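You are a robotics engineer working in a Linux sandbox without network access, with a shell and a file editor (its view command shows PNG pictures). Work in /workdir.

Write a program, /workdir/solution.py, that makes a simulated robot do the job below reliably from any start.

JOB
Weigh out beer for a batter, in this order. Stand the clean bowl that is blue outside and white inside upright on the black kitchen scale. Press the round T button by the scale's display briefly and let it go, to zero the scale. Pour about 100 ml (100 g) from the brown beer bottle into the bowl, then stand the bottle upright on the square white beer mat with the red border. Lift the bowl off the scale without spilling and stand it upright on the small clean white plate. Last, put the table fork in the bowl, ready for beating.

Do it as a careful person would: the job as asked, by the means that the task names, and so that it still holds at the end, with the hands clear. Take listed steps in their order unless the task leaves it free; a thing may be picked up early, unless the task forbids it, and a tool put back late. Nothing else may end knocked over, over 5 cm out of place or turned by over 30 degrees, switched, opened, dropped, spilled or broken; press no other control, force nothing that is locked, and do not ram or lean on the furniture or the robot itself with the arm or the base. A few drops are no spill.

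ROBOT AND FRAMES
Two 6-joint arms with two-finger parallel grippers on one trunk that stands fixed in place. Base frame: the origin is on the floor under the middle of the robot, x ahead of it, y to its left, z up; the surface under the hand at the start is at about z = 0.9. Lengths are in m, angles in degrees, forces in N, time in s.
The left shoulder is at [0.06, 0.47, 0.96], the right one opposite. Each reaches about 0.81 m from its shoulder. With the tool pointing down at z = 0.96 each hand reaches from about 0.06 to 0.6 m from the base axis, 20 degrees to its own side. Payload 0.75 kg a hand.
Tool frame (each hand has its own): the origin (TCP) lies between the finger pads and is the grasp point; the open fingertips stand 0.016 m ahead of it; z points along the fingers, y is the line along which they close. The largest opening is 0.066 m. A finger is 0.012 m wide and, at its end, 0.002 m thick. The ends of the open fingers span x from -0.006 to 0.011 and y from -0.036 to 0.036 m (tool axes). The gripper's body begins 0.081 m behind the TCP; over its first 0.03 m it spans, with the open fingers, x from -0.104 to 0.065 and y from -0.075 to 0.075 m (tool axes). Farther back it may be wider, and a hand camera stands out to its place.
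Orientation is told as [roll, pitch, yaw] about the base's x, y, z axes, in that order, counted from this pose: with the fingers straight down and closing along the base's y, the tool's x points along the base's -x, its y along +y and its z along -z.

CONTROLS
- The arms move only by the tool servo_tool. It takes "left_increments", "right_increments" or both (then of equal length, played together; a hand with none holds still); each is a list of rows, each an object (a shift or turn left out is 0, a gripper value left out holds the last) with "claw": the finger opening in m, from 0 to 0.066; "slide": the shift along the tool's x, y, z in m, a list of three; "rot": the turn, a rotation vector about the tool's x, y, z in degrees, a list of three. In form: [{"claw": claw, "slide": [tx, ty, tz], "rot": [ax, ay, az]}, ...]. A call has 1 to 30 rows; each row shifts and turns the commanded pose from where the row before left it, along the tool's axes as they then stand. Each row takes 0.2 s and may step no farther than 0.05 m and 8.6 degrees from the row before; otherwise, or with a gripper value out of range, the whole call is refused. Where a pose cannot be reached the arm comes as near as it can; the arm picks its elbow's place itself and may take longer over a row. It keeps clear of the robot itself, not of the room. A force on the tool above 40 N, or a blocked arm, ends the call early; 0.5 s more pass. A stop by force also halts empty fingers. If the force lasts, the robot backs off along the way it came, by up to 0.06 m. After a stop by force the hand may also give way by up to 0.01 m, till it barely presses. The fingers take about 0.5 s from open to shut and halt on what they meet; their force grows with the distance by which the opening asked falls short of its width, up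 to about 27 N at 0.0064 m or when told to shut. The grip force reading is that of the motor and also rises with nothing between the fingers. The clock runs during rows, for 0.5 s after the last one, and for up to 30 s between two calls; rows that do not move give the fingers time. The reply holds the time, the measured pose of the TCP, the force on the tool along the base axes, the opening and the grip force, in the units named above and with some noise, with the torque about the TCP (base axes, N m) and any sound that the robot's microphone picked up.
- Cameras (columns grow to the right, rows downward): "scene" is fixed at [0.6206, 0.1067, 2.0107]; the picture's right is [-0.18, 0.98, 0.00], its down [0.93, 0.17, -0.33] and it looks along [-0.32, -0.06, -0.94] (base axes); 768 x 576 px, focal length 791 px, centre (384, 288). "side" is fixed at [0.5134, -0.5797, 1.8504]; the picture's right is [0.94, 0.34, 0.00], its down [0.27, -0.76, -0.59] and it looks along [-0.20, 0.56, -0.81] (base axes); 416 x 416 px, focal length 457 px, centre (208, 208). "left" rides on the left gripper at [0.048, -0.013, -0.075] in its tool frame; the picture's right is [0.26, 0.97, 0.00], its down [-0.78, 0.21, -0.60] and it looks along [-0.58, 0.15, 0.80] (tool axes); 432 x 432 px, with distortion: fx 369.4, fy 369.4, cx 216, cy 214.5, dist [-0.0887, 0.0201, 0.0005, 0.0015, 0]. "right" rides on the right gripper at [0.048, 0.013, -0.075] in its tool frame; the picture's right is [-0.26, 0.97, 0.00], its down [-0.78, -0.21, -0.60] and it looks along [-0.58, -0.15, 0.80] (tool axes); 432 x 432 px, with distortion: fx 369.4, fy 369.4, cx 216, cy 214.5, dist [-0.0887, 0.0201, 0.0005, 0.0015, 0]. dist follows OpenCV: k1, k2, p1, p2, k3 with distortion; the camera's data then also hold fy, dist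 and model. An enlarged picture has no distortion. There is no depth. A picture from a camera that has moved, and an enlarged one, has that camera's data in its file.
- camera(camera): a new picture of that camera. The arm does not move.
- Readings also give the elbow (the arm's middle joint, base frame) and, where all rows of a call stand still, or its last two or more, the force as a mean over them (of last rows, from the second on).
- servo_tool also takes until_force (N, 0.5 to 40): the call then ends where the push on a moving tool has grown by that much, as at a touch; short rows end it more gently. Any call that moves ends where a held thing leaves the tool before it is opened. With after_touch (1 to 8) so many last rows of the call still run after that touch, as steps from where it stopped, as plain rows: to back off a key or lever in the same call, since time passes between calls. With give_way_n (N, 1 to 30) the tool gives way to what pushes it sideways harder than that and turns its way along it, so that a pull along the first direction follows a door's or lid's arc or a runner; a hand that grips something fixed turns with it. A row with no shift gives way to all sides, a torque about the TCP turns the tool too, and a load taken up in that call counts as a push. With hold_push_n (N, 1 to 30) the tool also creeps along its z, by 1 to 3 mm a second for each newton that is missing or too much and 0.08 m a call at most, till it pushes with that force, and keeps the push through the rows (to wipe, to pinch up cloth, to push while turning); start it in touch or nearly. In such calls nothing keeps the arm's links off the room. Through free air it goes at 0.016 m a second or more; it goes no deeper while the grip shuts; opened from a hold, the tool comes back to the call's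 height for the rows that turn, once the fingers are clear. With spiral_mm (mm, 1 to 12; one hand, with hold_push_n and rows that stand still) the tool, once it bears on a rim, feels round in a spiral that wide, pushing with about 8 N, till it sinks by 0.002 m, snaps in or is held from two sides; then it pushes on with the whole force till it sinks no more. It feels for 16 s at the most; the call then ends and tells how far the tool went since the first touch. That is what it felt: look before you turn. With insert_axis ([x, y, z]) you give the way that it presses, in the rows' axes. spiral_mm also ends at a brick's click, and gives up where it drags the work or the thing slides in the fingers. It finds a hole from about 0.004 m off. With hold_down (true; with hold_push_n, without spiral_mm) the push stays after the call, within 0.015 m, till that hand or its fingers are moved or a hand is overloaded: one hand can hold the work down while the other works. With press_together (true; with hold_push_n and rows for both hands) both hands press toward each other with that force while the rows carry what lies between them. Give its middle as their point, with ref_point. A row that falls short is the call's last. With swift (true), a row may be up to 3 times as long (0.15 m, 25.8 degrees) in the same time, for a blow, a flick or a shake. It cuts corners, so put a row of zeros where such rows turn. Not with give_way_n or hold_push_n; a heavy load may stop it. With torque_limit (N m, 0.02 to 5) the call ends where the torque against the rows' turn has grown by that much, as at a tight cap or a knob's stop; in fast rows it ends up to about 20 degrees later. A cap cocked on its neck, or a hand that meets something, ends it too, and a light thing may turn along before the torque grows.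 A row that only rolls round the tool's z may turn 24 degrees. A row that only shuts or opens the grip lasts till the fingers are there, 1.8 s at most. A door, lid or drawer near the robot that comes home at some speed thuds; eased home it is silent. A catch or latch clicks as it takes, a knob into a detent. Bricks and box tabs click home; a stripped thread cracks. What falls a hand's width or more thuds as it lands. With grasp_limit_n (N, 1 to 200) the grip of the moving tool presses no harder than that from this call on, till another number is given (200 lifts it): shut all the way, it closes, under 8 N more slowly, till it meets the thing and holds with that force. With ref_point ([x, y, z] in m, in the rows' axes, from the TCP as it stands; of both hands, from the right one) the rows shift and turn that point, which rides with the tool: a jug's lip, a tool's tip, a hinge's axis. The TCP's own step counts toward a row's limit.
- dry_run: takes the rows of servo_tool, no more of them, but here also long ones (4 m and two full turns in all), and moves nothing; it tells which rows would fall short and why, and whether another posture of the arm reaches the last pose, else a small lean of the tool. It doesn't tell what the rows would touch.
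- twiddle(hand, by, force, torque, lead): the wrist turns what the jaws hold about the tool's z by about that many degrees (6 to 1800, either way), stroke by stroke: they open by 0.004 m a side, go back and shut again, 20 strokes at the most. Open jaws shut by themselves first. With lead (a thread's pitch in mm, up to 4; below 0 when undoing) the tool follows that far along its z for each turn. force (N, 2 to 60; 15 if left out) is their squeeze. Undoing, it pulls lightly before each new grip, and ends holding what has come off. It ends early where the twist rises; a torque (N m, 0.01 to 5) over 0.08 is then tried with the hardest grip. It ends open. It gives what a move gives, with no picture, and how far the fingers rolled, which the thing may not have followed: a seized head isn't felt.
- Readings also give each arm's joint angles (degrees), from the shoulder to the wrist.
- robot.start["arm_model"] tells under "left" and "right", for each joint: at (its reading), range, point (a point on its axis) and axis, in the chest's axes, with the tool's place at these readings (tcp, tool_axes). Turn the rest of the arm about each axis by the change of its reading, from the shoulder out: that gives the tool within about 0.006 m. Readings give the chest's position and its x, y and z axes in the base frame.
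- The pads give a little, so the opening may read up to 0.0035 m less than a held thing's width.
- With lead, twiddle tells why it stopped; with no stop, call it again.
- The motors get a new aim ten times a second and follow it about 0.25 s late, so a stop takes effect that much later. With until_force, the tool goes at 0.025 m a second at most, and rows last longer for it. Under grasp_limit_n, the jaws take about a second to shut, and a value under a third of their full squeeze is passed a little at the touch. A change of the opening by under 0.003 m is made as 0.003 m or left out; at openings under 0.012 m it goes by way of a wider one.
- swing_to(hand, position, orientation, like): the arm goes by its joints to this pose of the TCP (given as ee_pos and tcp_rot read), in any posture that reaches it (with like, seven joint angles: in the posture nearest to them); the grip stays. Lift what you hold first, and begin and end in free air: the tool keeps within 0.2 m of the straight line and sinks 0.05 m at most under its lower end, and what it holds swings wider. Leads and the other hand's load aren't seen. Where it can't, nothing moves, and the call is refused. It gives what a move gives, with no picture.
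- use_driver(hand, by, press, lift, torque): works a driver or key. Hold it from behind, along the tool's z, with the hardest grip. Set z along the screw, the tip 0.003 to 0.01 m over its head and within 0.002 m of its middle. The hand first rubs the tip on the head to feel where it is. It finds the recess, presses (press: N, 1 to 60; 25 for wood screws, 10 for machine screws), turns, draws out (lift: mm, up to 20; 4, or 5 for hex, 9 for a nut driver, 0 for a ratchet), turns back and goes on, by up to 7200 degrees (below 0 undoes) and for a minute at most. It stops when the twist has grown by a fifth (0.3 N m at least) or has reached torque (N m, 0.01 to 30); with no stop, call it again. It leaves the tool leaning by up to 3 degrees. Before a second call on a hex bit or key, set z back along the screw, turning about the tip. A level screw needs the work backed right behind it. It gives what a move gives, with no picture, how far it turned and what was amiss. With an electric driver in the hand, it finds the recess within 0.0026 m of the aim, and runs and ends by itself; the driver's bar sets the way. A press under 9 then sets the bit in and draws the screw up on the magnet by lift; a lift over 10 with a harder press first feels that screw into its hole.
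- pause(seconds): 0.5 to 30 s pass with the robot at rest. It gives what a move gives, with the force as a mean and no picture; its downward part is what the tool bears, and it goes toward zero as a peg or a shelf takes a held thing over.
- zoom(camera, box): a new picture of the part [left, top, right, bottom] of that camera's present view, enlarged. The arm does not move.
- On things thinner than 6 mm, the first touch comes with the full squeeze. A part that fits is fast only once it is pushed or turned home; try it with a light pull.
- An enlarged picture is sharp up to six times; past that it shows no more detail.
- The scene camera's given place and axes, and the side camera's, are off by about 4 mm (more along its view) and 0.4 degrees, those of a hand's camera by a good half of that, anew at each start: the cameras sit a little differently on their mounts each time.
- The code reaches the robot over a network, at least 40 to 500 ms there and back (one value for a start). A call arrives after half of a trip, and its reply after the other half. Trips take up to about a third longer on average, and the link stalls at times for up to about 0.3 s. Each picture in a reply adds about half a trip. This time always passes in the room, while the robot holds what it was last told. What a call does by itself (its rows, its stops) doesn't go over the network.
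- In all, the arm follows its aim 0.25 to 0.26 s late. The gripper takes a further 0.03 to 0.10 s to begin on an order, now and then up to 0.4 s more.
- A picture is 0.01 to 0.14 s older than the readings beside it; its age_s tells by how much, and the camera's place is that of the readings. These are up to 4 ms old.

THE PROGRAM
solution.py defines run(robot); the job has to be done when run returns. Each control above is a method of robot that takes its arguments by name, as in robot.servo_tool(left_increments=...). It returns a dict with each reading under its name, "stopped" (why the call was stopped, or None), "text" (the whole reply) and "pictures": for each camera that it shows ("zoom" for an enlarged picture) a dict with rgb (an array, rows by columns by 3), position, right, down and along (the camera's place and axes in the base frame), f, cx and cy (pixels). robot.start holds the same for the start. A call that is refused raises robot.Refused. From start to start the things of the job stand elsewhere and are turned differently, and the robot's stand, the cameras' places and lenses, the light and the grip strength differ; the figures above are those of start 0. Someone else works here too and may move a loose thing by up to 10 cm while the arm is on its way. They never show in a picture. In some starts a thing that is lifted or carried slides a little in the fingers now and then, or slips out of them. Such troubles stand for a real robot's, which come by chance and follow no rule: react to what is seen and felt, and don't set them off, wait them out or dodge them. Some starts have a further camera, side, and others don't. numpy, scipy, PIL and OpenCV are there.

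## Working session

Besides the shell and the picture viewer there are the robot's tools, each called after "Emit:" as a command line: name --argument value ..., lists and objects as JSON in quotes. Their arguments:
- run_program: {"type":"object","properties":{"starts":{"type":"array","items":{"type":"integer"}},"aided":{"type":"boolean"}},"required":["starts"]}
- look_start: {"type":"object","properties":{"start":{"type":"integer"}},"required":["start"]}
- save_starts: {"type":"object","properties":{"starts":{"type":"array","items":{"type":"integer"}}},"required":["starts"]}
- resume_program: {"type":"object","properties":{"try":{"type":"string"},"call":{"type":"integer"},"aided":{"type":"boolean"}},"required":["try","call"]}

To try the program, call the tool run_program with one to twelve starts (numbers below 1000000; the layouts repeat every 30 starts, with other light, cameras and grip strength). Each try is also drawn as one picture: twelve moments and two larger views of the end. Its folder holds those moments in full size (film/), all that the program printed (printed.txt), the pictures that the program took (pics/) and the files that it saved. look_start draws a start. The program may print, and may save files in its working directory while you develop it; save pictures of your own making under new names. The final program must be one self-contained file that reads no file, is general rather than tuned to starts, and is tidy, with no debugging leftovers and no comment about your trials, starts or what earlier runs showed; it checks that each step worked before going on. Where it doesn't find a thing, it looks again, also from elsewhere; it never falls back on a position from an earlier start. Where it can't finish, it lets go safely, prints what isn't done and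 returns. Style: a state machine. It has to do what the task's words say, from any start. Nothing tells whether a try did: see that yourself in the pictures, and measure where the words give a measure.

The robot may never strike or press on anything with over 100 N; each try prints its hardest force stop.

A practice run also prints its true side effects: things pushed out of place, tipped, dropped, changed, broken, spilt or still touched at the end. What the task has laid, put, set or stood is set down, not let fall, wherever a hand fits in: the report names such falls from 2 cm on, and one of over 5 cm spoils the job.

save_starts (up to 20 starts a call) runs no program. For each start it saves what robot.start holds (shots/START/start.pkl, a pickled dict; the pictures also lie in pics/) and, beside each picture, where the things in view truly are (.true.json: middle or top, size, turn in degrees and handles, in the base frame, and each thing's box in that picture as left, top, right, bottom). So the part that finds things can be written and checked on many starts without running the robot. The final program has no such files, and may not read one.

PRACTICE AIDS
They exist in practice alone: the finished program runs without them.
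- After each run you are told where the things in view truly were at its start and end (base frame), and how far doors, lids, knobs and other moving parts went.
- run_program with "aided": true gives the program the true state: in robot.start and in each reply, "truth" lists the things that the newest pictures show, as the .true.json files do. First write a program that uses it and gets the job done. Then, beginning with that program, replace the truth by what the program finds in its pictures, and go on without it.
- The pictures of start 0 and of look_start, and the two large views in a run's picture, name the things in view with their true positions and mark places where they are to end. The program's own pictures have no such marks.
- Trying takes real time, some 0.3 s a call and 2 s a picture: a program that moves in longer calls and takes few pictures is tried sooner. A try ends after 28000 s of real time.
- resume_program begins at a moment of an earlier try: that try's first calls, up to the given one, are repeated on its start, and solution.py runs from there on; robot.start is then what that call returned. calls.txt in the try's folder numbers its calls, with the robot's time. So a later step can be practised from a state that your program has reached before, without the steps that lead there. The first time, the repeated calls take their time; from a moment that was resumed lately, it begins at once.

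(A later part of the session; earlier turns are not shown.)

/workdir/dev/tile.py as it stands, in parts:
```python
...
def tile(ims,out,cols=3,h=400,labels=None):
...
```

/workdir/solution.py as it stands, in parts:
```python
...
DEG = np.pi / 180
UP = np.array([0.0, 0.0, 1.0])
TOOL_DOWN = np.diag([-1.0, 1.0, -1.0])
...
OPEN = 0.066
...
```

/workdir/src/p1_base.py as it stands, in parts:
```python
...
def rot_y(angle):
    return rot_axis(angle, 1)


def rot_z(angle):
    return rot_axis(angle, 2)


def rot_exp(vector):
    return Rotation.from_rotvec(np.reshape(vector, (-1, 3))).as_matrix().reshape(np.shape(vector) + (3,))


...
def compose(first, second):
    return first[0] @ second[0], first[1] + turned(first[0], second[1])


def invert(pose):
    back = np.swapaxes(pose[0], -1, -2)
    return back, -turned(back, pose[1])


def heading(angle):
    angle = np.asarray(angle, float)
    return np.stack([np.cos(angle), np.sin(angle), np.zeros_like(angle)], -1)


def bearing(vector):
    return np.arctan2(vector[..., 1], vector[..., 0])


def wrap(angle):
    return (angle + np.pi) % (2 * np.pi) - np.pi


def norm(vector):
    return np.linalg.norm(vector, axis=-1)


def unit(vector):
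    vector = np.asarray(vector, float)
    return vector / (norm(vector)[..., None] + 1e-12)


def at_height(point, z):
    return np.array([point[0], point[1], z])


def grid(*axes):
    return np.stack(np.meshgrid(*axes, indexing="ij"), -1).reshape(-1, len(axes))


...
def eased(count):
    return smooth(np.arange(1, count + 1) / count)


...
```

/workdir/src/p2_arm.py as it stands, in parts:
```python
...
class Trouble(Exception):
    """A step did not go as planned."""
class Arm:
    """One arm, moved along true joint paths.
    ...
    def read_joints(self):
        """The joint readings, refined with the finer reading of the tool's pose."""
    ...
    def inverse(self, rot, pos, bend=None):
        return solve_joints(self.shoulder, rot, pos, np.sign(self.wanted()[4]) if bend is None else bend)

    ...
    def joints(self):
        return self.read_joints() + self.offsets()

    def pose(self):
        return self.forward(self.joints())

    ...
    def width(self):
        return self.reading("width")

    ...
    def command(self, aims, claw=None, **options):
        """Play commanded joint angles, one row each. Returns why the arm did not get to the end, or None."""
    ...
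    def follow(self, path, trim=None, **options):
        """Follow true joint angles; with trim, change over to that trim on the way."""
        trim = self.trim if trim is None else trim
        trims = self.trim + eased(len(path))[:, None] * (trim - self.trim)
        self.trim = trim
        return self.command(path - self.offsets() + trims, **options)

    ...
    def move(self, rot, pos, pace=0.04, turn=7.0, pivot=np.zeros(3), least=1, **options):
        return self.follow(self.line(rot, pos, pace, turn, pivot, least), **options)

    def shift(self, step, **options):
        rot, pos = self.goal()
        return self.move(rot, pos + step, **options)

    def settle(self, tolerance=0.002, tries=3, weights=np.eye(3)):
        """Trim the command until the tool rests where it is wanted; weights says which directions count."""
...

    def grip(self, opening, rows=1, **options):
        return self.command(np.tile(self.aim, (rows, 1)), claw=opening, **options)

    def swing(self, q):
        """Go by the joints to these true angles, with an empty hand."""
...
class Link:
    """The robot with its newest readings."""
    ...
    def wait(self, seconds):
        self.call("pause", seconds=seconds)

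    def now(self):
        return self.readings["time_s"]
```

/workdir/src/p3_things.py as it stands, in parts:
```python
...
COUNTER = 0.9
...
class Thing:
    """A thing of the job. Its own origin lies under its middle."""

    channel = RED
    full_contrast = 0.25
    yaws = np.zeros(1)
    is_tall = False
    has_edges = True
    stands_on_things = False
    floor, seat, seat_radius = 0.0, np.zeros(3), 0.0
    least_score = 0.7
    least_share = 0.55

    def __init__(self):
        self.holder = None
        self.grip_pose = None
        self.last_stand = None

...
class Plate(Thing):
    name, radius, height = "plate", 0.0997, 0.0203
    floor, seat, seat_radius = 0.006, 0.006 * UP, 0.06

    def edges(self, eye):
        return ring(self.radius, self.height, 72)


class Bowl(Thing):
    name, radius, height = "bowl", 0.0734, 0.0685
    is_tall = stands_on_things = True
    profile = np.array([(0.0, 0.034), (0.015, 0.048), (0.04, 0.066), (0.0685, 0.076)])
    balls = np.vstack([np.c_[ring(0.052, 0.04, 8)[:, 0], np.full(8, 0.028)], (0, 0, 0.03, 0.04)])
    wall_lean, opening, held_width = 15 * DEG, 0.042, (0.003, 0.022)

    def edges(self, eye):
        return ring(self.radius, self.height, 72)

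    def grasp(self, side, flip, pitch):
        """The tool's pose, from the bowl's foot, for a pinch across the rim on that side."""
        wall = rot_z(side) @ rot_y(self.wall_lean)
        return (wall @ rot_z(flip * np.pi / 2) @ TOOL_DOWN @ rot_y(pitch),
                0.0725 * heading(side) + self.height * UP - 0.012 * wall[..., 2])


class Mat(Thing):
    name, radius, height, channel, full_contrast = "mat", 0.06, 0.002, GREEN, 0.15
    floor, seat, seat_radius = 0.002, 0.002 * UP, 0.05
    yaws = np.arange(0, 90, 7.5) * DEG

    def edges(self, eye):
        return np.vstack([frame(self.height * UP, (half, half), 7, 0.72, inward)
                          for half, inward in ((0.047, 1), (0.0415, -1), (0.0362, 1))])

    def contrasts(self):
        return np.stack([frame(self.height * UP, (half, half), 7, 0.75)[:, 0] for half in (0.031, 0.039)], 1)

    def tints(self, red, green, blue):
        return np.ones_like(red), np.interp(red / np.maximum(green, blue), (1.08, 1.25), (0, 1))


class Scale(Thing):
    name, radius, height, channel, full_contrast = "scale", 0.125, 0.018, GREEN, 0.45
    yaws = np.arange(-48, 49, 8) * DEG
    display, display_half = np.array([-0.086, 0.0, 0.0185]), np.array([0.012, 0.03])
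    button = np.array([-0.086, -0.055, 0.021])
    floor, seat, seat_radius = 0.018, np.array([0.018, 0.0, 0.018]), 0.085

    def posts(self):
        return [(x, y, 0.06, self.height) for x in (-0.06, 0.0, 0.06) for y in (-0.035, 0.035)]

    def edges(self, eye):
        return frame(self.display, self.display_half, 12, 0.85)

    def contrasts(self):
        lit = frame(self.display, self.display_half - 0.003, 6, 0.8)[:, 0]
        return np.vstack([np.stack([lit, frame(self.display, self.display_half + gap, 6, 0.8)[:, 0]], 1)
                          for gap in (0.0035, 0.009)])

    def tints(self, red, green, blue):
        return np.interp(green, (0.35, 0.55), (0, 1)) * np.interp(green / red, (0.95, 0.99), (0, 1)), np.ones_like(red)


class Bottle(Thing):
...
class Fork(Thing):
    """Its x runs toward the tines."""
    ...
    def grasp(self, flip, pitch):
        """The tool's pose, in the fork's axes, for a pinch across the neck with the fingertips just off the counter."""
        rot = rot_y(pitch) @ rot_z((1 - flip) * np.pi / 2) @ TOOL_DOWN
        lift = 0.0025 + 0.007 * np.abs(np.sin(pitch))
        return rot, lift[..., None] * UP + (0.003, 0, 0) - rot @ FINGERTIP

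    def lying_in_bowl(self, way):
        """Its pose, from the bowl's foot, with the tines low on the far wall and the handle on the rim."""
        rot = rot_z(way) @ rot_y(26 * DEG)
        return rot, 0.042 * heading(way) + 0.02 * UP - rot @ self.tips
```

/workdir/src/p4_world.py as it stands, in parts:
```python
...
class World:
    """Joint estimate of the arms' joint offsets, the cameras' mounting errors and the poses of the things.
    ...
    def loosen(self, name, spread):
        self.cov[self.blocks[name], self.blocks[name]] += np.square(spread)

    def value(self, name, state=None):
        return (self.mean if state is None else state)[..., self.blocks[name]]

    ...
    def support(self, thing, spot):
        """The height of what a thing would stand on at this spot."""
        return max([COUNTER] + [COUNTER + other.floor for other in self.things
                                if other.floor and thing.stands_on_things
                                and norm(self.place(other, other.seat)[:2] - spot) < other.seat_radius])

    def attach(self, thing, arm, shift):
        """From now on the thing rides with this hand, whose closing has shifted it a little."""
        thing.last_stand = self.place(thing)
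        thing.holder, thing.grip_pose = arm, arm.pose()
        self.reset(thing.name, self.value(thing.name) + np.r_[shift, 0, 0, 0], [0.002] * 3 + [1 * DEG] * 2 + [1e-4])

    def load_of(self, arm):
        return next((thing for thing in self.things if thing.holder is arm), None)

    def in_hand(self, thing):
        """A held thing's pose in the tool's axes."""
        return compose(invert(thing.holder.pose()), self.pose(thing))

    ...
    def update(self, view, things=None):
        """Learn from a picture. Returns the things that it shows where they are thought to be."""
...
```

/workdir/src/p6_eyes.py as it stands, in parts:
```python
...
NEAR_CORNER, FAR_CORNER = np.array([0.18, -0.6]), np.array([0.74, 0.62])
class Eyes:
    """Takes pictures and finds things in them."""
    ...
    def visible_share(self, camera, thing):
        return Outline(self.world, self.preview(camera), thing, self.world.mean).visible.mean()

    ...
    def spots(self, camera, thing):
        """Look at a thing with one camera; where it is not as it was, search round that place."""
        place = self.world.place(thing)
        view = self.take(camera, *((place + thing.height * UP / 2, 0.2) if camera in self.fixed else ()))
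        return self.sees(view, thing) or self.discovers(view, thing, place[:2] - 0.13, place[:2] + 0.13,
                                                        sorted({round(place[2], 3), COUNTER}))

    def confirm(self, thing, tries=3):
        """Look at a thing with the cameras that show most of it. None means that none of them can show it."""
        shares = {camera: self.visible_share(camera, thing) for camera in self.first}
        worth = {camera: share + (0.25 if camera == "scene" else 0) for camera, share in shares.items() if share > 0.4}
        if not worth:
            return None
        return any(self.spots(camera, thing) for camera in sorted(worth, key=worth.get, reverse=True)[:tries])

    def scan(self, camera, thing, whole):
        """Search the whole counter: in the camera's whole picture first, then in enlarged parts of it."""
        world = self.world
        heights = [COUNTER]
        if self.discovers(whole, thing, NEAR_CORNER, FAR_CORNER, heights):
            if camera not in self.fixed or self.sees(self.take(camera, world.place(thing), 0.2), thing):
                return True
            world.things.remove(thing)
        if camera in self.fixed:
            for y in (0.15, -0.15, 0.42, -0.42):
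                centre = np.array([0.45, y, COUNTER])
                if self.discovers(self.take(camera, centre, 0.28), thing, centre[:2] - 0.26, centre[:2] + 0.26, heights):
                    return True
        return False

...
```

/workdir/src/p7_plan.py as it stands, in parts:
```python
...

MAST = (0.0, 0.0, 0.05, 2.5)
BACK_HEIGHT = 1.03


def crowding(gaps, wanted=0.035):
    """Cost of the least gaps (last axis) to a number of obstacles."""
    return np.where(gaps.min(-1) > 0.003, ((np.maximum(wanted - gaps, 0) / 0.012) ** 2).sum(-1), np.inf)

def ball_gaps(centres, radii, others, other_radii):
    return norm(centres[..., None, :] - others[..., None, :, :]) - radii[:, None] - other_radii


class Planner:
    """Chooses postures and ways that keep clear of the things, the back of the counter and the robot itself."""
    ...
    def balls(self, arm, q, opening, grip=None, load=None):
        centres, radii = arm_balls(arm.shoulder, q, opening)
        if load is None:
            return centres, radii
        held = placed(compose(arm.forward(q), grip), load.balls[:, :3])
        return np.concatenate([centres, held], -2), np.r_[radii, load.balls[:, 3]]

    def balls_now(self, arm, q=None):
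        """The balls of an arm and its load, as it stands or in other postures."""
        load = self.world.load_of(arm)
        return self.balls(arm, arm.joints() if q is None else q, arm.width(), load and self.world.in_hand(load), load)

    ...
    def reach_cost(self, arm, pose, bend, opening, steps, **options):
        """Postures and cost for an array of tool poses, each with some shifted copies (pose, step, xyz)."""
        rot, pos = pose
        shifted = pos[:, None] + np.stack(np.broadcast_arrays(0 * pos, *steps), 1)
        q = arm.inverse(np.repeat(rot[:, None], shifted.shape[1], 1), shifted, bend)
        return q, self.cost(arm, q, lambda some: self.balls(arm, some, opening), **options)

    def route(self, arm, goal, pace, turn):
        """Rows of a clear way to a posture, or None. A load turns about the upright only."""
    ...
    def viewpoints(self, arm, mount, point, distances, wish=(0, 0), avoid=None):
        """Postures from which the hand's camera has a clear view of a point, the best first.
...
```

```bash
cd /workdir && python3 - <<'E'
s=open('src/p7_plan.py').read()
s=s.replace("MAST = (0.0, 0.0, 0.05, 2.5)","MAST = (-0.17, 0.0, 0.06, 2.5)")
s+='''    def bowl_grasp(self, bowl, spot, parked):
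        """The arm and rim grasp that best take the bowl to a spot, with the postures at both ends."""
        sides, pitches = np.arange(0, 360, 15) * DEG, np.arange(-45, 46, 15) * DEG
        choices = grid([-1, 1], pitches, sides)
        rot, pos = bowl.grasp(choices[:, 2], choices[:, 0], choices[:, 1])
        best = np.inf, None
        for arm in self.world.arms.values():
            if self.world.load_of(arm):
                continue
            (take, take_cost), (put, put_cost) = (
                self.reach_cost(arm, (rot, pos + place), 1, OPEN, [-0.07 * rot[..., 2], 0.06 * UP],
                                touch=[bowl], ignore=[bowl], avoid=parked[arm.name])
                for place in (self.world.place(bowl), spot))
            take, put = take[:, 0].reshape(-1, len(sides), 1, 6), put[:, 0].reshape(-1, 1, len(sides), 6)
            cost = (take_cost + (choices[:, 1] / 0.4) ** 2).reshape(-1, len(sides), 1) + put_cost.reshape(-1, 1, len(sides))
            cost = np.nan_to_num(cost + 0.4 * norm(take - put) ** 2, nan=np.inf, posinf=np.inf)
            grip, first, last = np.unravel_index(cost.argmin(), cost.shape)
            if cost.min() < best[0]:
                flip, pitch, side = choices[grip * len(sides) + first]
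                best = cost.min(), (arm, bowl.grasp(side, flip, pitch), take[grip, first, 0], put[grip, 0, last])
        if best[1] is None:
            raise Trouble("no way to carry the bowl")
        return best[1]

    def stand_options(self, arm, thing, grip, spot, bend, avoid=None):
        """Tool poses that stand a held thing on a spot, with their postures (down, backed off, above) and costs."""
        rot, pos = compose((rot_z(np.arange(0, 360, 7.5) * DEG), spot), invert(grip))
        q, cost = self.reach_cost(arm, (rot, pos), bend, OPEN, [-0.07 * rot[..., 2], HOVER * UP],
                                  touch=[thing], ignore=[thing], avoid=avoid)
        return (rot, pos), q, cost

    def pour_poses(self, arm, grip, rim, side, skew, tilts):
        """Tool poses that tilt the held bottle over the bowl's rim, the hand pointing to that side."""
        way = heading(side - arm.side * np.pi / 2 + skew)
        rot = rot_exp(np.cross(UP, way) * tilts[:, None] * DEG) @ rot_z(side - bearing(grip[0][2]))
        back, high = (np.interp(tilts, POUR_PATH[:, 0], POUR_PATH[:, column])[:, None] for column in (1, 2))
        return compose((rot, rim - back * way + high * UP - rot[..., 2] * Bottle.height), invert(grip))

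    def pour_options(self, arm, bottle, grip, rim, avoid):
        """Ways (side, skew) to pour, with their postures from upright to fully tilted and their costs."""
        ways = grid(np.arange(-90, 91, 10) * DEG, np.arange(-20, 21, 10) * DEG)
        q = np.array([arm.inverse(*self.pour_poses(arm, grip, rim, *way, np.linspace(0, 100, 9)), -1) for way in ways])
        cost = self.cost(arm, q, lambda some: self.balls(arm, some, OPEN, grip, bottle), ignore=[bottle], avoid=avoid)
        return ways, q, cost + (ways[:, 1] / 0.3) ** 2

    def bottle_grasp(self, bottle, rim, spot, parked):
        """The arm and grasp that best take the bottle, pour from it if a rim is given, and stand it on a spot."""
        sides, best = np.arange(-120, 121, 7.5) * DEG, (np.inf, None)
        for arm in self.world.arms.values():
            for pitch in np.array([10, 17, 25]) * DEG:
                rot, pos = bottle.grasp(sides, pitch)
                q, cost = self.reach_cost(arm, (rot, pos + self.world.place(bottle)), -1, OPEN,
                                          [-0.06 * rot[..., 2], -0.11 * rot[..., 2], HOVER * UP],
                                          touch=[bottle], avoid=parked[arm.name])
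                if not np.isfinite(cost.min()):
                    continue
                grip = invert(bottle.grasp(0.0, pitch))
                total = cost.min() + 6 * pitch + self.stand_options(arm, bottle, grip, spot, -1, parked[arm.name])[2].min()
                if rim is not None:
                    total += self.pour_options(arm, bottle, grip, rim, parked[arm.name])[2].min()
                if total < best[0]:
                    best = total, (arm, bottle.grasp(sides[cost.argmin()], pitch), q[cost.argmin(), 2])
        if best[1] is None:
            raise Trouble("no way to carry the bottle")
        return best[1]

    def lay_options(self, arm, fork, grip, bowl, avoid=None):
        """Ways to lay the held fork in the bowl, with their postures (down, backed off, above) and costs."""
        ways = np.arange(0, 360, 10) * DEG
        rot, pos = compose(fork.lying_in_bowl(ways), invert(grip))
        q, cost = self.reach_cost(arm, (rot, pos + self.world.place(bowl)), 1, fork.opening,
                                  [-0.07 * rot[..., 2], HOVER * UP], touch=[bowl], avoid=avoid)
        return ways, q, cost

    def fork_grasp(self, fork, bowl, parked):
        """The arm and grasp that best take the fork and lay it in the bowl."""
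        choices, best = grid([-1, 1], np.array([-13, 0, 13]) * DEG), (np.inf, None)
        for arm in self.world.arms.values():
            for flip, pitch in choices:
                grasp = fork.grasp(flip, pitch)
                rot, pos = compose(self.world.pose(fork), grasp)
                q, cost = self.reach_cost(arm, (rot[None], pos[None]), 1, fork.opening, [-0.08 * rot[:, 2]],
                                          touch=[fork], avoid=parked[arm.name])
                _, ends, end_cost = self.lay_options(arm, fork, invert(grasp), bowl, parked[arm.name])
                total = cost[0] + 4 * abs(pitch) + np.nanmin(np.r_[np.inf, end_cost + 0.3 * norm(ends[:, 0] - q[0, 0]) ** 2])
                if total < best[0]:
                    best = total, (arm, grasp, q[0, 1])
        if best[1] is None:
            raise Trouble("no way to carry the fork")
        return best[1]

    def press_options(self, scale, parked):
        """The arm and the tool's axes that best press the scale's button with shut fingers."""
        yaw, lean = grid(np.arange(-90, 91, 15) * DEG, np.arange(-35, 1, 5) * DEG).T
        best = np.inf, None
        for arm in self.world.arms.values():
            if self.world.load_of(arm):
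                continue
            button = self.world.place(scale, scale.button)
            rot = rot_z(bearing(button - arm.shoulder) + yaw) @ rot_y(lean) @ TOOL_DOWN
            q, cost = self.reach_cost(arm, (rot, button - rot @ FINGERTIP), 1, 0.0, [0.1 * UP],
                                      touch=[scale], avoid=parked[arm.name])
            cost += (lean / 0.3) ** 2 + (yaw / 1.5) ** 2
            if cost.min() < best[0]:
                best = cost.min(), (arm, rot[cost.argmin()], q[cost.argmin(), 1])
        if best[1] is None:
            raise Trouble("no way to the scale's button")
        return best[1]


'''
s=s.replace("\n\n\n    def bowl_grasp","\n\n    def bowl_grasp")
s=s.replace("BACK_HEIGHT = 1.03\n",'''BACK_HEIGHT = 1.03
HOVER = 0.05
# The bottle's tilt, and how far its mouth is then short of the bowl's middle and above the rim.
POUR_PATH = np.array([(0, 0.15, 0.19), (30, 0.072, 0.165), (45, 0.034, 0.13), (55, 0.018, 0.105), (60, 0.015, 0.093),
                      (75, 0.015, 0.07), (90, 0.015, 0.056), (110, 0.015, 0.05)])
''')
open('src/p7_plan.py','w').write(s)
s=open('src/p3_things.py').read()
s=s.replace("wall_lean, opening, held_width = 15 * DEG, 0.042,","wall_lean, opening, held_width = 15 * DEG, OPEN,")
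s=s.replace("        return rot, lift[..., None] * UP + (0.003, 0, 0) - rot @ FINGERTIP","        return rot, lift * UP + (0.003, 0, 0) - rot @ FINGERTIP")
open('src/p3_things.py','w').write(s)
s=open('src/p6_eyes.py').read()
a=s.index("    def confirm("); b=s.index("    def scan(")
s=s[:a]+'''    def confirm(self, thing):
        """Look at a thing with the cameras that show most of it. None means that it is hidden from them all."""
        shares = {camera: self.visible_share(camera, thing) for camera in self.first}
        cameras = sorted((camera for camera in shares if shares[camera] > 0.35 or camera == "scene"),
                         key=lambda camera: -shares[camera] - 0.25 * (camera == "scene"))
        if any(self.spots(camera, thing) for camera in cameras):
            return True
        return False if max(shares[camera] for camera in cameras) > 0.6 else None

'''+s[b:]
open('src/p6_eyes.py','w').write(s)
s=open('src/p2_arm.py').read()
s=s.replace('''    def grip(self''','''    def relax(self):
        """Command the posture in which the arm is, so that it does not jump when it lets go."""
        self.trim = np.zeros(6)
        return self.command(self.aim + eased(3)[:, None] * (self.read_joints() - self.aim))

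    def grip(self''')
open('src/p2_arm.py','w').write(s)
E
cat > src/p8_moves.py <<'E'
# ---------------------------------------------------------------- handling

class Hands:
    """Both arms at work: going places, watching, taking things up and setting them down."""

    def __init__(self, link, world, eyes, planner):
        self.link, self.world, self.eyes, self.planner = link, world, eyes, planner
        self.arms = list(world.arms.values())
        self.parked = {arm.name: planner.balls(self.other(arm), self.rest(self.other(arm)), OPEN) for arm in self.arms}

    def other(self, arm):
        return next(other for other in self.arms if other is not arm)

    def rest(self, arm):
        """Out to the side, where the arm hides nothing."""
        place = at_height(arm.shoulder + (0.14, 0.25 * arm.side, 0), COUNTER + 0.3)
        return arm.inverse(rot_z(60 * DEG * arm.side) @ TOOL_DOWN, place, 1)

    def high(self, arm, bend):
        """High over the robot's own stand, where the wrist can bend through to its other side."""
        return np.array([-65 * arm.side, -20, 105, 0, 60 * bend, 0]) * DEG

    def check(self, arm, why=None):
        """Stop the step if a move was cut short or the load is gone."""
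        load = self.world.load_of(arm)
        if load and not load.held_width[0] < arm.width() < load.held_width[1]:
            raise Trouble(f"the {load.name} is no longer in the hand")
        if why:
            raise Trouble(f"the {arm.name} arm stopped: {why}")

    def travel(self, arm, goals, claw=None):
        """Go to the first of these postures to which there is a clear way. Returns its number."""
        load = self.world.load_of(arm)
        if arm.lost_aim and not load:
            arm.swing(arm.joints())
        if len(goals) and goals[0][4] * arm.wanted()[4] < 0:
            if not self.world.load_of(self.other(arm)):
                self.park(self.other(arm), unless_clear_of=self.high(arm, 0))
            self.travel(arm, [self.high(arm, np.sign(arm.wanted()[4]))])
            arm.swing(self.high(arm, np.sign(goals[0][4])))
        for number, goal in enumerate(goals[:12]):
            path = self.planner.route(arm, goal, *((0.028, 5.0) if load else (0.045, 7.5)))
            if path is not None:
                self.check(arm, arm.follow(path, claw=claw))
                return number
        raise Trouble(f"no clear way for the {arm.name} arm")

    def park(self, arm, unless_clear_of=None):
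        if unless_clear_of is not None:
            passing = self.planner.balls(self.other(arm), unless_clear_of, OPEN)
            if ball_gaps(*passing, *self.planner.balls_now(arm)).min() > 0.08:
                return
        if np.abs(arm.wanted() - self.rest(arm)).max() > 10 * DEG:
            self.travel(arm, [self.rest(arm)], OPEN)

    def watch(self, arm, point, distances, skip=0, **options):
        """Turn this hand's camera to a point."""
        postures = self.planner.viewpoints(arm, self.eyes.mounts[arm.name], point, distances, **options)
        self.travel(arm, postures[skip::3], OPEN)

    def stand_by(self, arm, point, way):
        """Let the free arm watch a point from beside the way of the working arm, or else keep out of that way."""
        helper = self.other(arm)
        if self.world.load_of(helper):
            return
        centres, radii = self.planner.balls_now(arm, way)
        try:
            self.watch(helper, point, (0.3, 0.38, 0.48), avoid=(centres.reshape(-1, 3), np.tile(radii, len(way)) + 0.02))
        except Trouble:
            self.park(helper)

    def take(self, arm, thing, grasp, standoffs, look):
        """Close in on a thing, looking at it from each standoff, then grip and lift it. grasp() gives the tool's pose."""
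        for standoff in standoffs:
            rot, pos = grasp()
            self.check(arm, arm.move(rot, pos - rot[:, 2] * standoff, pace=0.025))
            arm.settle(0.0015)
            before = self.world.place(thing)
            if not look() or norm(self.world.place(thing) - before) > 0.012:
                raise Trouble(f"the {thing.name} is not where it was")
        rot, pos = grasp()
        if norm(np.cross(pos - arm.goal()[1], rot[:, 2])) > 0.001:
            self.check(arm, arm.move(rot, pos - rot[:, 2] * standoffs[-1], pace=0.01))
        self.check(arm, arm.move(rot, pos, pace=0.012, claw=thing.opening))
        arm.settle(0.002, 2)
        self.check(arm, arm.grip(0))
        if not thing.held_width[0] < arm.width() < thing.held_width[1]:
            raise Trouble(f"the fingers missed the {thing.name}")
        across = unit(at_height(rot[:, 1], 0))
        self.world.attach(thing, arm, across * (across @ (arm.pose()[1] - pos)))
        self.check(arm, arm.shift(HOVER * UP, pace=0.018))
        arm.settle(0.004, 2)
        self.check(arm)

    def stand(self, thing, base=None):
        """Set a held thing down on its base, or back where it stood."""
        arm, world = thing.holder, self.world

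        def seat():
            return world.place(base, base.seat) if base else thing.last_stand

        for _ in range(4):
            spot = seat()
            (rots, places), q, cost = self.planner.stand_options(arm, thing, world.in_hand(thing), spot,
                                                                 np.sign(arm.wanted()[4]))
            cost = cost + 0.4 * norm(np.nan_to_num(q[:, 2]) - arm.wanted()) ** 2
            order = np.argsort(cost)[:np.isfinite(cost).sum()]
            chosen = order[self.travel(arm, q[order, 2])]
            arm.settle(0.004, 2)
            if base and self.eyes.confirm(base) is False:
                raise Trouble(f"the {base.name} is not where it was")
            if norm(seat() - spot) < 0.012:
                break
        else:
            raise Trouble(f"the {base.name} does not stay in its place")
        rot, pos = rots[chosen], places[chosen] + seat() - spot
        self.check(arm, arm.move(rot, pos + 0.02 * UP, pace=0.015))
        arm.settle(0.003, 2, np.diag([1, 1, 0.2]))
        self.check(arm)
        self.check(arm, arm.move(rot, pos - 0.003 * UP, least=9, trim=np.zeros(6)))
        landed = world.place(thing)
        arm.relax()
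        self.let_go(arm, thing.opening)
        world.put(thing, at_height(landed, seat()[2]))
        self.back_off(arm)

    def let_go(self, arm, opening):
        arm.grip(opening, rows=2)
        if arm.width() < opening - 0.006:
            arm.grip(opening, rows=4)

    def back_off(self, arm, distance=0.07):
        self.check(arm, arm.shift(-distance * arm.goal()[0][:, 2], pace=0.018))


E
cat > src/p9_job.py <<'E'
# ---------------------------------------------------------------- the job

TARGET_GRAMS = 100
MOST_TRIES = 6


class Job:
    """A state machine: each state does one step and checks it; the next state follows from what holds by then."""

    def __init__(self, robot):
        self.link, self.world = Link(robot), World()
        self.world.arms.update({name: Arm(self.link, self.world, name) for name in ("left", "right")})
        self.eyes, self.planner = Eyes(self.link, self.world), Planner(self.world)
        self.hands = Hands(self.link, self.world, self.eyes, self.planner)
        self.bowl, self.scale, self.bottle = Bowl(), Scale(), Bottle()
        self.mat, self.plate, self.fork = Mat(), Plate(), Fork()
        self.surveyed = self.calibrated = self.zeroed = self.poured = self.fork_in = self.inspected = False
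        self.grams = 0

    def next_state(self):
        if not self.surveyed:
            return self.survey
        if not self.calibrated:
            return self.calibrate
        if not self.poured:
            if not self.stands(self.bowl, self.scale):
                return self.bowl_to_scale
            return self.pour if self.zeroed else self.zero_scale
        if not self.stands(self.bottle, self.mat):
            return self.bottle_to_mat
        if not self.stands(self.bowl, self.plate):
            return self.bowl_to_plate
        if not self.fork_in:
            return self.fork_to_bowl
        return None if self.inspected else self.inspect

    def run(self):
        tries = {}
        while state := self.next_state():
            name = state.__name__.replace("_", " ")
            tries[name] = tries.get(name, 0) + 1
            if tries[name] > MOST_TRIES:
                return self.give_up()
            print(f"{self.link.now():6.1f} s  {name}")
            try:
                state()
            except (Trouble, self.link.robot.Refused) as trouble:
                print(f"{self.link.now():6.1f} s  trouble: {trouble}")
                self.attempt(self.recover)
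        print(f"Done: {self.grams} g of beer, bottle on the mat, bowl on the plate, fork in the bowl.")

    def attempt(self, action, *arguments):
        try:
            action(*arguments)
        except (Trouble, self.link.robot.Refused) as trouble:
            print(f"{self.link.now():6.1f} s  trouble: {trouble}")

    def stands(self, thing, base):
        if thing.holder or thing not in self.world.things or base not in self.world.things:
            return False
        return norm((self.world.place(thing) - self.world.place(base, base.seat))[:2]) < base.seat_margin

    def rim(self):
        return self.world.place(self.bowl, self.bowl.height * UP)

    def require(self, *things):
        for thing in things:
            if not thing.holder and self.eyes.confirm(thing) is False:
                raise Trouble(f"the {thing.name} is not where it was")

    # ---- finding the things

    def survey(self):
        for arm in self.hands.arms:
            if not self.world.load_of(arm):
                if self.planner.back == FAR_CORNER[0]:
                    arm.swing(self.hands.rest(arm))
                self.hands.park(arm)
        wanted = [self.plate, self.scale, self.mat, self.bowl, self.bottle]
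        for camera in self.eyes.fixed:
            missing = [thing for thing in wanted if thing not in self.world.things]
            whole = missing and self.eyes.take(camera)
            for thing in missing:
                self.eyes.scan(camera, thing, whole)
        for thing in wanted:
            if thing not in self.world.things:
                self.search_by_hand(thing)
        self.planner.back = max(self.world.place(self.scale)[0] + 0.125, self.world.place(self.bottle)[0] + 0.05)
        self.surveyed = True

    def search_by_hand(self, thing):
        for y in (0.15, -0.15, 0.38, -0.38):
            arm = self.world.arms["left" if y > 0 else "right"]
            if not self.world.load_of(arm):
                self.hands.watch(arm, np.array([0.42, y, COUNTER]), (0.42, 0.48))
                view = self.eyes.take(arm.name)
                self.world.update(view)
                found = self.eyes.scan(arm.name, thing, view)
                self.hands.park(arm)
                if found:
                    return
        raise Trouble(f"the {thing.name} is nowhere to be seen")

    def calibrate(self):
        """Look at known things from several sides with each hand, to learn where the hands truly are."""
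        world = self.world
        display, plate, bowl = world.place(self.scale, self.scale.display), world.place(self.plate), self.rim()
        for name, points in (("right", (plate, (plate + display) / 2, display)),
                             ("left", (bowl, (bowl + world.place(self.mat)) / 2, (bowl + display) / 2))):
            arm, good = world.arms[name], 0
            for point, wish in zip(points, ((0, -0.1), (-1.1, 0.3), (1.1, -0.3))):
                self.hands.watch(arm, point, (0.33, 0.28, 0.38), wish=(wish[0] * -arm.side, wish[1]))
                good += bool(world.update(self.eyes.take(name)))
            if good < 2:
                raise Trouble(f"the {name} hand's camera does not see the things")
            if name == "right":
                self.hands.park(arm)
        self.calibrated = True

    # ---- the steps

    def bowl_to_scale(self):
        if self.bottle.holder:
            self.hands.stand(self.bottle)
        self.zeroed = False
        self.carry_bowl(self.scale)

    def bowl_to_plate(self):
        self.carry_bowl(self.plate)

    def carry_bowl(self, base):
        hands, world, bowl = self.hands, self.world, self.bowl
        if not bowl.holder:
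            self.require(bowl, base)
            spot = world.place(base, base.seat)
            arm, (rot, pos), first, last = self.planner.bowl_grasp(bowl, spot, hands.parked)
            hands.park(hands.other(arm))
            hands.travel(arm, [arm.inverse(rot, world.place(bowl) + pos - 0.07 * rot[:, 2], 1)], OPEN)
            sight = world.place(base, base.display) if base is self.scale else spot
            hands.stand_by(arm, sight, np.linspace(first, last, 4))
            hands.take(arm, bowl, lambda: (rot, world.place(bowl) + pos), [0.07],
                       lambda: self.eyes.spots(arm.name, bowl) or self.eyes.confirm(bowl))
        arm = bowl.holder
        hands.stand(bowl, base)
        hands.park(arm)
        self.require(bowl, base)

    def read_scale(self, arm, avoid=None):
        """Bring this hand's camera to where it can read the display, and read it."""
        for skip in (0, 10, 40):
            self.hands.watch(arm, self.world.place(self.scale, self.scale.display), (0.22, 0.27, 0.33), skip, avoid=avoid)
            grams = self.eyes.grams(arm.name, self.scale)
            if grams is not None:
                return grams
        raise Trouble("the display cannot be read")

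    def zero_scale(self):
        arm, rot, posture = self.planner.press_options(self.scale, self.hands.parked)
        if not self.world.load_of(self.hands.other(arm)):
            self.hands.park(self.hands.other(arm))
        if self.read_scale(arm) < 100 and not self.pressed:
            raise Trouble("the scale does not feel the bowl")
        self.hands.travel(arm, [posture])
        arm.settle()
        self.require(self.scale)
        press = self.world.place(self.scale, self.scale.button) - rot @ FINGERTIP
        self.hands.check(arm, arm.move(rot, press + 0.009 * UP, pace=0.02, claw=0))
        arm.settle(0.001, 4)
        depth = 0.01 + 0.004 * min(self.pressed, 3)
        heights = np.r_[np.linspace(0.004, -depth, 4), -depth, 0, 0.015, 0.035, 0.06, 0.08, 0.09]
        self.pressed += 1
        self.hands.check(arm, arm.follow(arm.inverse(np.tile(rot, (len(heights), 1, 1)), press + heights[:, None] * UP)))
        if self.read_scale(arm) > 1:
            raise Trouble("the display does not show zero")
        self.zeroed = True
        self.hands.park(arm)

    def take_bottle(self, rim):
        world, bottle = self.world, self.bottle
        self.require(bottle)
        arm, (rot, pos), posture = self.planner.bottle_grasp(bottle, rim, world.place(self.mat, self.mat.seat),
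                                                             self.hands.parked)
        self.hands.park(self.hands.other(arm))
        self.hands.travel(arm, [posture], OPEN)
        self.hands.take(arm, bottle, lambda: (rot, world.place(bottle) + pos), [0.11, 0.06, 0.03],
                        lambda: self.eyes.spots(arm.name, bottle))

    def measure_bottle(self):
        """See how the bottle sits in the fingers, in case it has slid."""
        view = self.eyes.take(self.bottle.holder.name)
        for slack in (1, 4):
            self.world.loosen("bottle", slack * np.array([0.001, 0.001, 0.002, 0.7 * DEG, 0.7 * DEG, 0]))
            if self.world.update(view, [self.bottle]):
                return

    def pour(self):
        hands, bottle = self.hands, self.bottle
        if not bottle.holder:
            self.require(self.bowl)
            self.take_bottle(self.rim())
        arm = bottle.holder
        self.measure_bottle()
        ways, postures, cost = self.planner.pour_options(arm, bottle, self.world.in_hand(bottle), self.rim(),
                                                         hands.parked[arm.name])
        if not np.isfinite(cost.min()):
            raise Trouble("no way to pour")
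        way, postures = ways[cost.argmin()], postures[cost.argmin()]
        hands.travel(arm, postures[:1])
        centres, radii = self.planner.balls_now(arm, postures)
        reader = hands.other(arm)
        shown = self.read_scale(reader, (centres.reshape(-1, 3), np.tile(radii, len(postures))))
        if self.grams == 0 and shown > 3:
            self.zeroed = False
            raise Trouble("the display does not show zero")
        self.grams = shown
        self.require(self.bowl)
        self.measure_bottle()
        if not self.stands(self.bowl, self.scale) or norm(self.rim() - self.planner_rim) > 0.01:
            raise Trouble("the bowl is not where it was")
        grip, rim = self.world.in_hand(bottle), self.rim()

        def tilt_through(tilts):
            poses = self.planner.pour_poses(arm, grip, rim, *way, np.array(tilts, float))
            self.tilt = tilts[-1]
            hands.check(arm, arm.follow(arm.inverse(*poses)))

        self.tilt = 0
        hands.check(arm, arm.move(*(part[0] for part in self.planner.pour_poses(arm, grip, rim, *way, np.zeros(1)))))
        try:
            tilt_through(50 * eased(16))
            for _ in range(3):
                self.dose(tilt_through, reader)
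                if self.grams >= TARGET_GRAMS - 5 or self.tilt >= MOST_TILT - 12:
                    break
        finally:
            if arm.width() > bottle.held_width[0]:
                tilt_through(self.tilt * (1 - eased(4 + int(self.tilt / 4))))
        self.poured = True

    def dose(self, tilt_through, reader):
        """Tilt on in steps that are sized by the display, and cut the stream off as it nears the target."""
        step, then, blind = 0.0, self.link.now() - 1, 0
        while self.tilt < MOST_TILT:
            shown = self.eyes.grams(reader.name, self.scale, refit=False)
            if shown is None or not -6 < shown - self.grams < 120:
                blind += 1
                if blind > 1:
                    raise Trouble("the display cannot be read")
                continue
            rate = max(shown - self.grams, 0) / (self.link.now() - then)
            self.grams, then, blind = max(shown, self.grams), self.link.now(), 0
            if shown + rate >= TARGET_GRAMS - 1:
                break
            per_degree = np.interp(self.tilt, (60, 75, 82), (5, 13, 20))
            room = TARGET_GRAMS + 3 - shown - 2.2 * rate - 0.7 * step * per_degree * (shown > 0)
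            step = np.clip(0.7 * room / per_degree, 0, np.interp(self.tilt, (68, 78), (3, 1.25)))
            tilt_through([self.tilt + step])
        tilt_through(self.tilt - np.array([5, 9, 10]))
        self.link.wait(1.5)
        self.grams = self.eyes.grams(reader.name, self.scale) or self.grams

    def bottle_to_mat(self):
        hands, bottle = self.hands, self.bottle
        if not bottle.holder:
            self.take_bottle(None)
        arm = bottle.holder
        self.require(self.mat)
        self.measure_bottle()
        spot = self.world.place(self.mat, self.mat.seat)
        _, postures, cost = self.planner.stand_options(arm, bottle, self.world.in_hand(bottle), spot, -1, hands.parked[arm.name])
        if np.isfinite(cost.min()):
            hands.stand_by(arm, spot, np.linspace(arm.wanted(), postures[cost.argmin(), 2], 4))
        hands.stand(bottle, self.mat)
        self.eyes.spots(arm.name, bottle)
        hands.park(arm)
        self.require(bottle, self.mat)

    def fork_to_bowl(self):
        hands, world, fork = self.hands, self.world, self.fork
        if not fork.holder:
            for arm in hands.arms:
                hands.park(arm)
            self.find_fork()
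            arm, grasp, posture = self.planner.fork_grasp(fork, self.bowl, hands.parked)
            hands.watch(arm, world.place(fork), (0.28, 0.24, 0.32), wish=(wrap(posture[0] - posture[5]) - posture[0], 0))
            if not self.eyes.spots_fork(arm.name, fork):
                raise Trouble("the fork is not where it was")
            arm, grasp, posture = self.planner.fork_grasp(fork, self.bowl, hands.parked)
            hands.travel(arm, [posture], OPEN)
            hands.take(arm, fork, lambda: compose(world.pose(fork), grasp), [0.08],
                       lambda: self.eyes.spots_fork(arm.name, fork))
        arm = fork.holder
        self.require(self.bowl)
        grip = world.in_hand(fork)
        ways, q, cost = self.planner.lay_options(arm, fork, grip, self.bowl)
        cost = cost + 0.3 * norm(np.nan_to_num(q[:, 2]) - arm.wanted()) ** 2
        order = np.argsort(cost)[:np.isfinite(cost).sum()]
        way = ways[order[hands.travel(arm, q[order, 2])]]
        arm.settle()
        before = world.place(self.bowl)
        self.require(self.bowl)
        if norm(world.place(self.bowl) - before) > 0.012:
            raise Trouble("the bowl is not where it was")
        rot, pos = compose(fork.lying_in_bowl(way), invert(grip))
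        hands.check(arm, arm.move(rot, pos + world.place(self.bowl) + 0.012 * UP, pace=0.015))
        arm.settle(0.0015)
        hands.check(arm, arm.move(rot, pos + world.place(self.bowl), least=4))
        hands.let_go(arm, fork.opening)
        fork.holder = None
        world.things.remove(fork)
        hands.back_off(arm)
        self.fork_in = True

    def find_fork(self):
        raise Trouble("the fork is nowhere to be seen")

    def inspect(self):
        for arm in self.hands.arms:
            self.hands.park(arm)
        self.require(self.bowl, self.plate, self.bottle, self.mat)
        self.inspected = True

    # ---- when a step fails

    def recover(self):
        """Let go of what is not held well, get the free hands out of the way and look for everything anew."""
        world, hands = self.world, self.hands
        for arm in hands.arms:
            load = world.load_of(arm)
            if load and load.held_width[0] < arm.width() < load.held_width[1]:
                continue
            if load:
                spot = world.place(load)
                world.put(load, at_height(spot, world.support(load, spot[:2])), world.value(load.name)[5], 0.01)
            hands.let_go(arm, OPEN)
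            if arm.pose()[1][2] < COUNTER + 0.16:
                self.attempt(hands.back_off, arm)
        for thing in list(world.things):
            if thing.has_edges and not thing.holder:
                self.eyes.confirm(thing)
        for arm in hands.arms:
            if not world.load_of(arm):
                hands.park(arm)
        for thing in list(world.things):
            if thing.has_edges and not thing.holder and self.eyes.confirm(thing) is False:
                world.things.remove(thing)
                self.surveyed = False

    def give_up(self):
        for arm in self.hands.arms:
            load = self.world.load_of(arm)
            if load:
                self.attempt(self.hands.stand, load)
        for arm in self.hands.arms:
            if not self.world.load_of(arm):
                self.attempt(self.hands.park, arm)
        steps = (("bowl on the scale and scale zeroed", self.zeroed), ("beer poured", self.poured),
                 ("bottle on the mat", self.stands(self.bottle, self.mat)),
                 ("bowl on the plate", self.stands(self.bowl, self.plate)), ("fork in the bowl", self.fork_in),
                 ("last look", self.inspected))
        print("Not done: " + "; ".join(step for step, done in steps if not done) + ".")


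def run(robot):
    Job(robot).run()
E
python3 - <<'E'
s=open('/workdir/src/p9_job.py').read()
s=s.replace("MOST_TRIES = 6\n","MOST_TILT = 104\nMOST_TRIES = 6\n").replace("        self.grams = 0\n\n    def next_state","        self.grams = self.pressed = self.tilt = 0\n\n    def next_state")
s=s.replace('''        ways, postures, cost = self.planner.pour_options(arm, bottle, self.world.in_hand(bottle), self.rim(),
                                                         hands.parked[arm.name])''','''        rim = self.rim()
        ways, postures, cost = self.planner.pour_options(arm, bottle, self.world.in_hand(bottle), rim,
                                                         hands.parked[arm.name])''').replace("self.planner_rim","rim")
open('/workdir/src/p9_job.py','w').write(s)
s=open('/workdir/src/p3_things.py').read()
s=s.replace("floor, seat, seat_radius = 0.0, np.zeros(3), 0.0","floor, seat, seat_radius, seat_margin = 0.0, np.zeros(3), 0.0, 0.0")
s=s.replace("floor, seat, seat_radius = 0.006, 0.006 * UP, 0.06","floor, seat, seat_radius, seat_margin = 0.006, 0.006 * UP, 0.07, 0.02")
s=s.replace("floor, seat, seat_radius = 0.002, 0.002 * UP, 0.05","floor, seat, seat_radius, seat_margin = 0.002, 0.002 * UP, 0.05, 0.016")
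s=s.replace("floor, seat, seat_radius = 0.018, np.array([0.018, 0.0, 0.018]), 0.085","floor, seat, seat_radius, seat_margin = 0.018, np.array([0.018, 0.0, 0.018]), 0.085, 0.018")
open('/workdir/src/p3_things.py','w').write(s)
E
```

```text
(no output)
```

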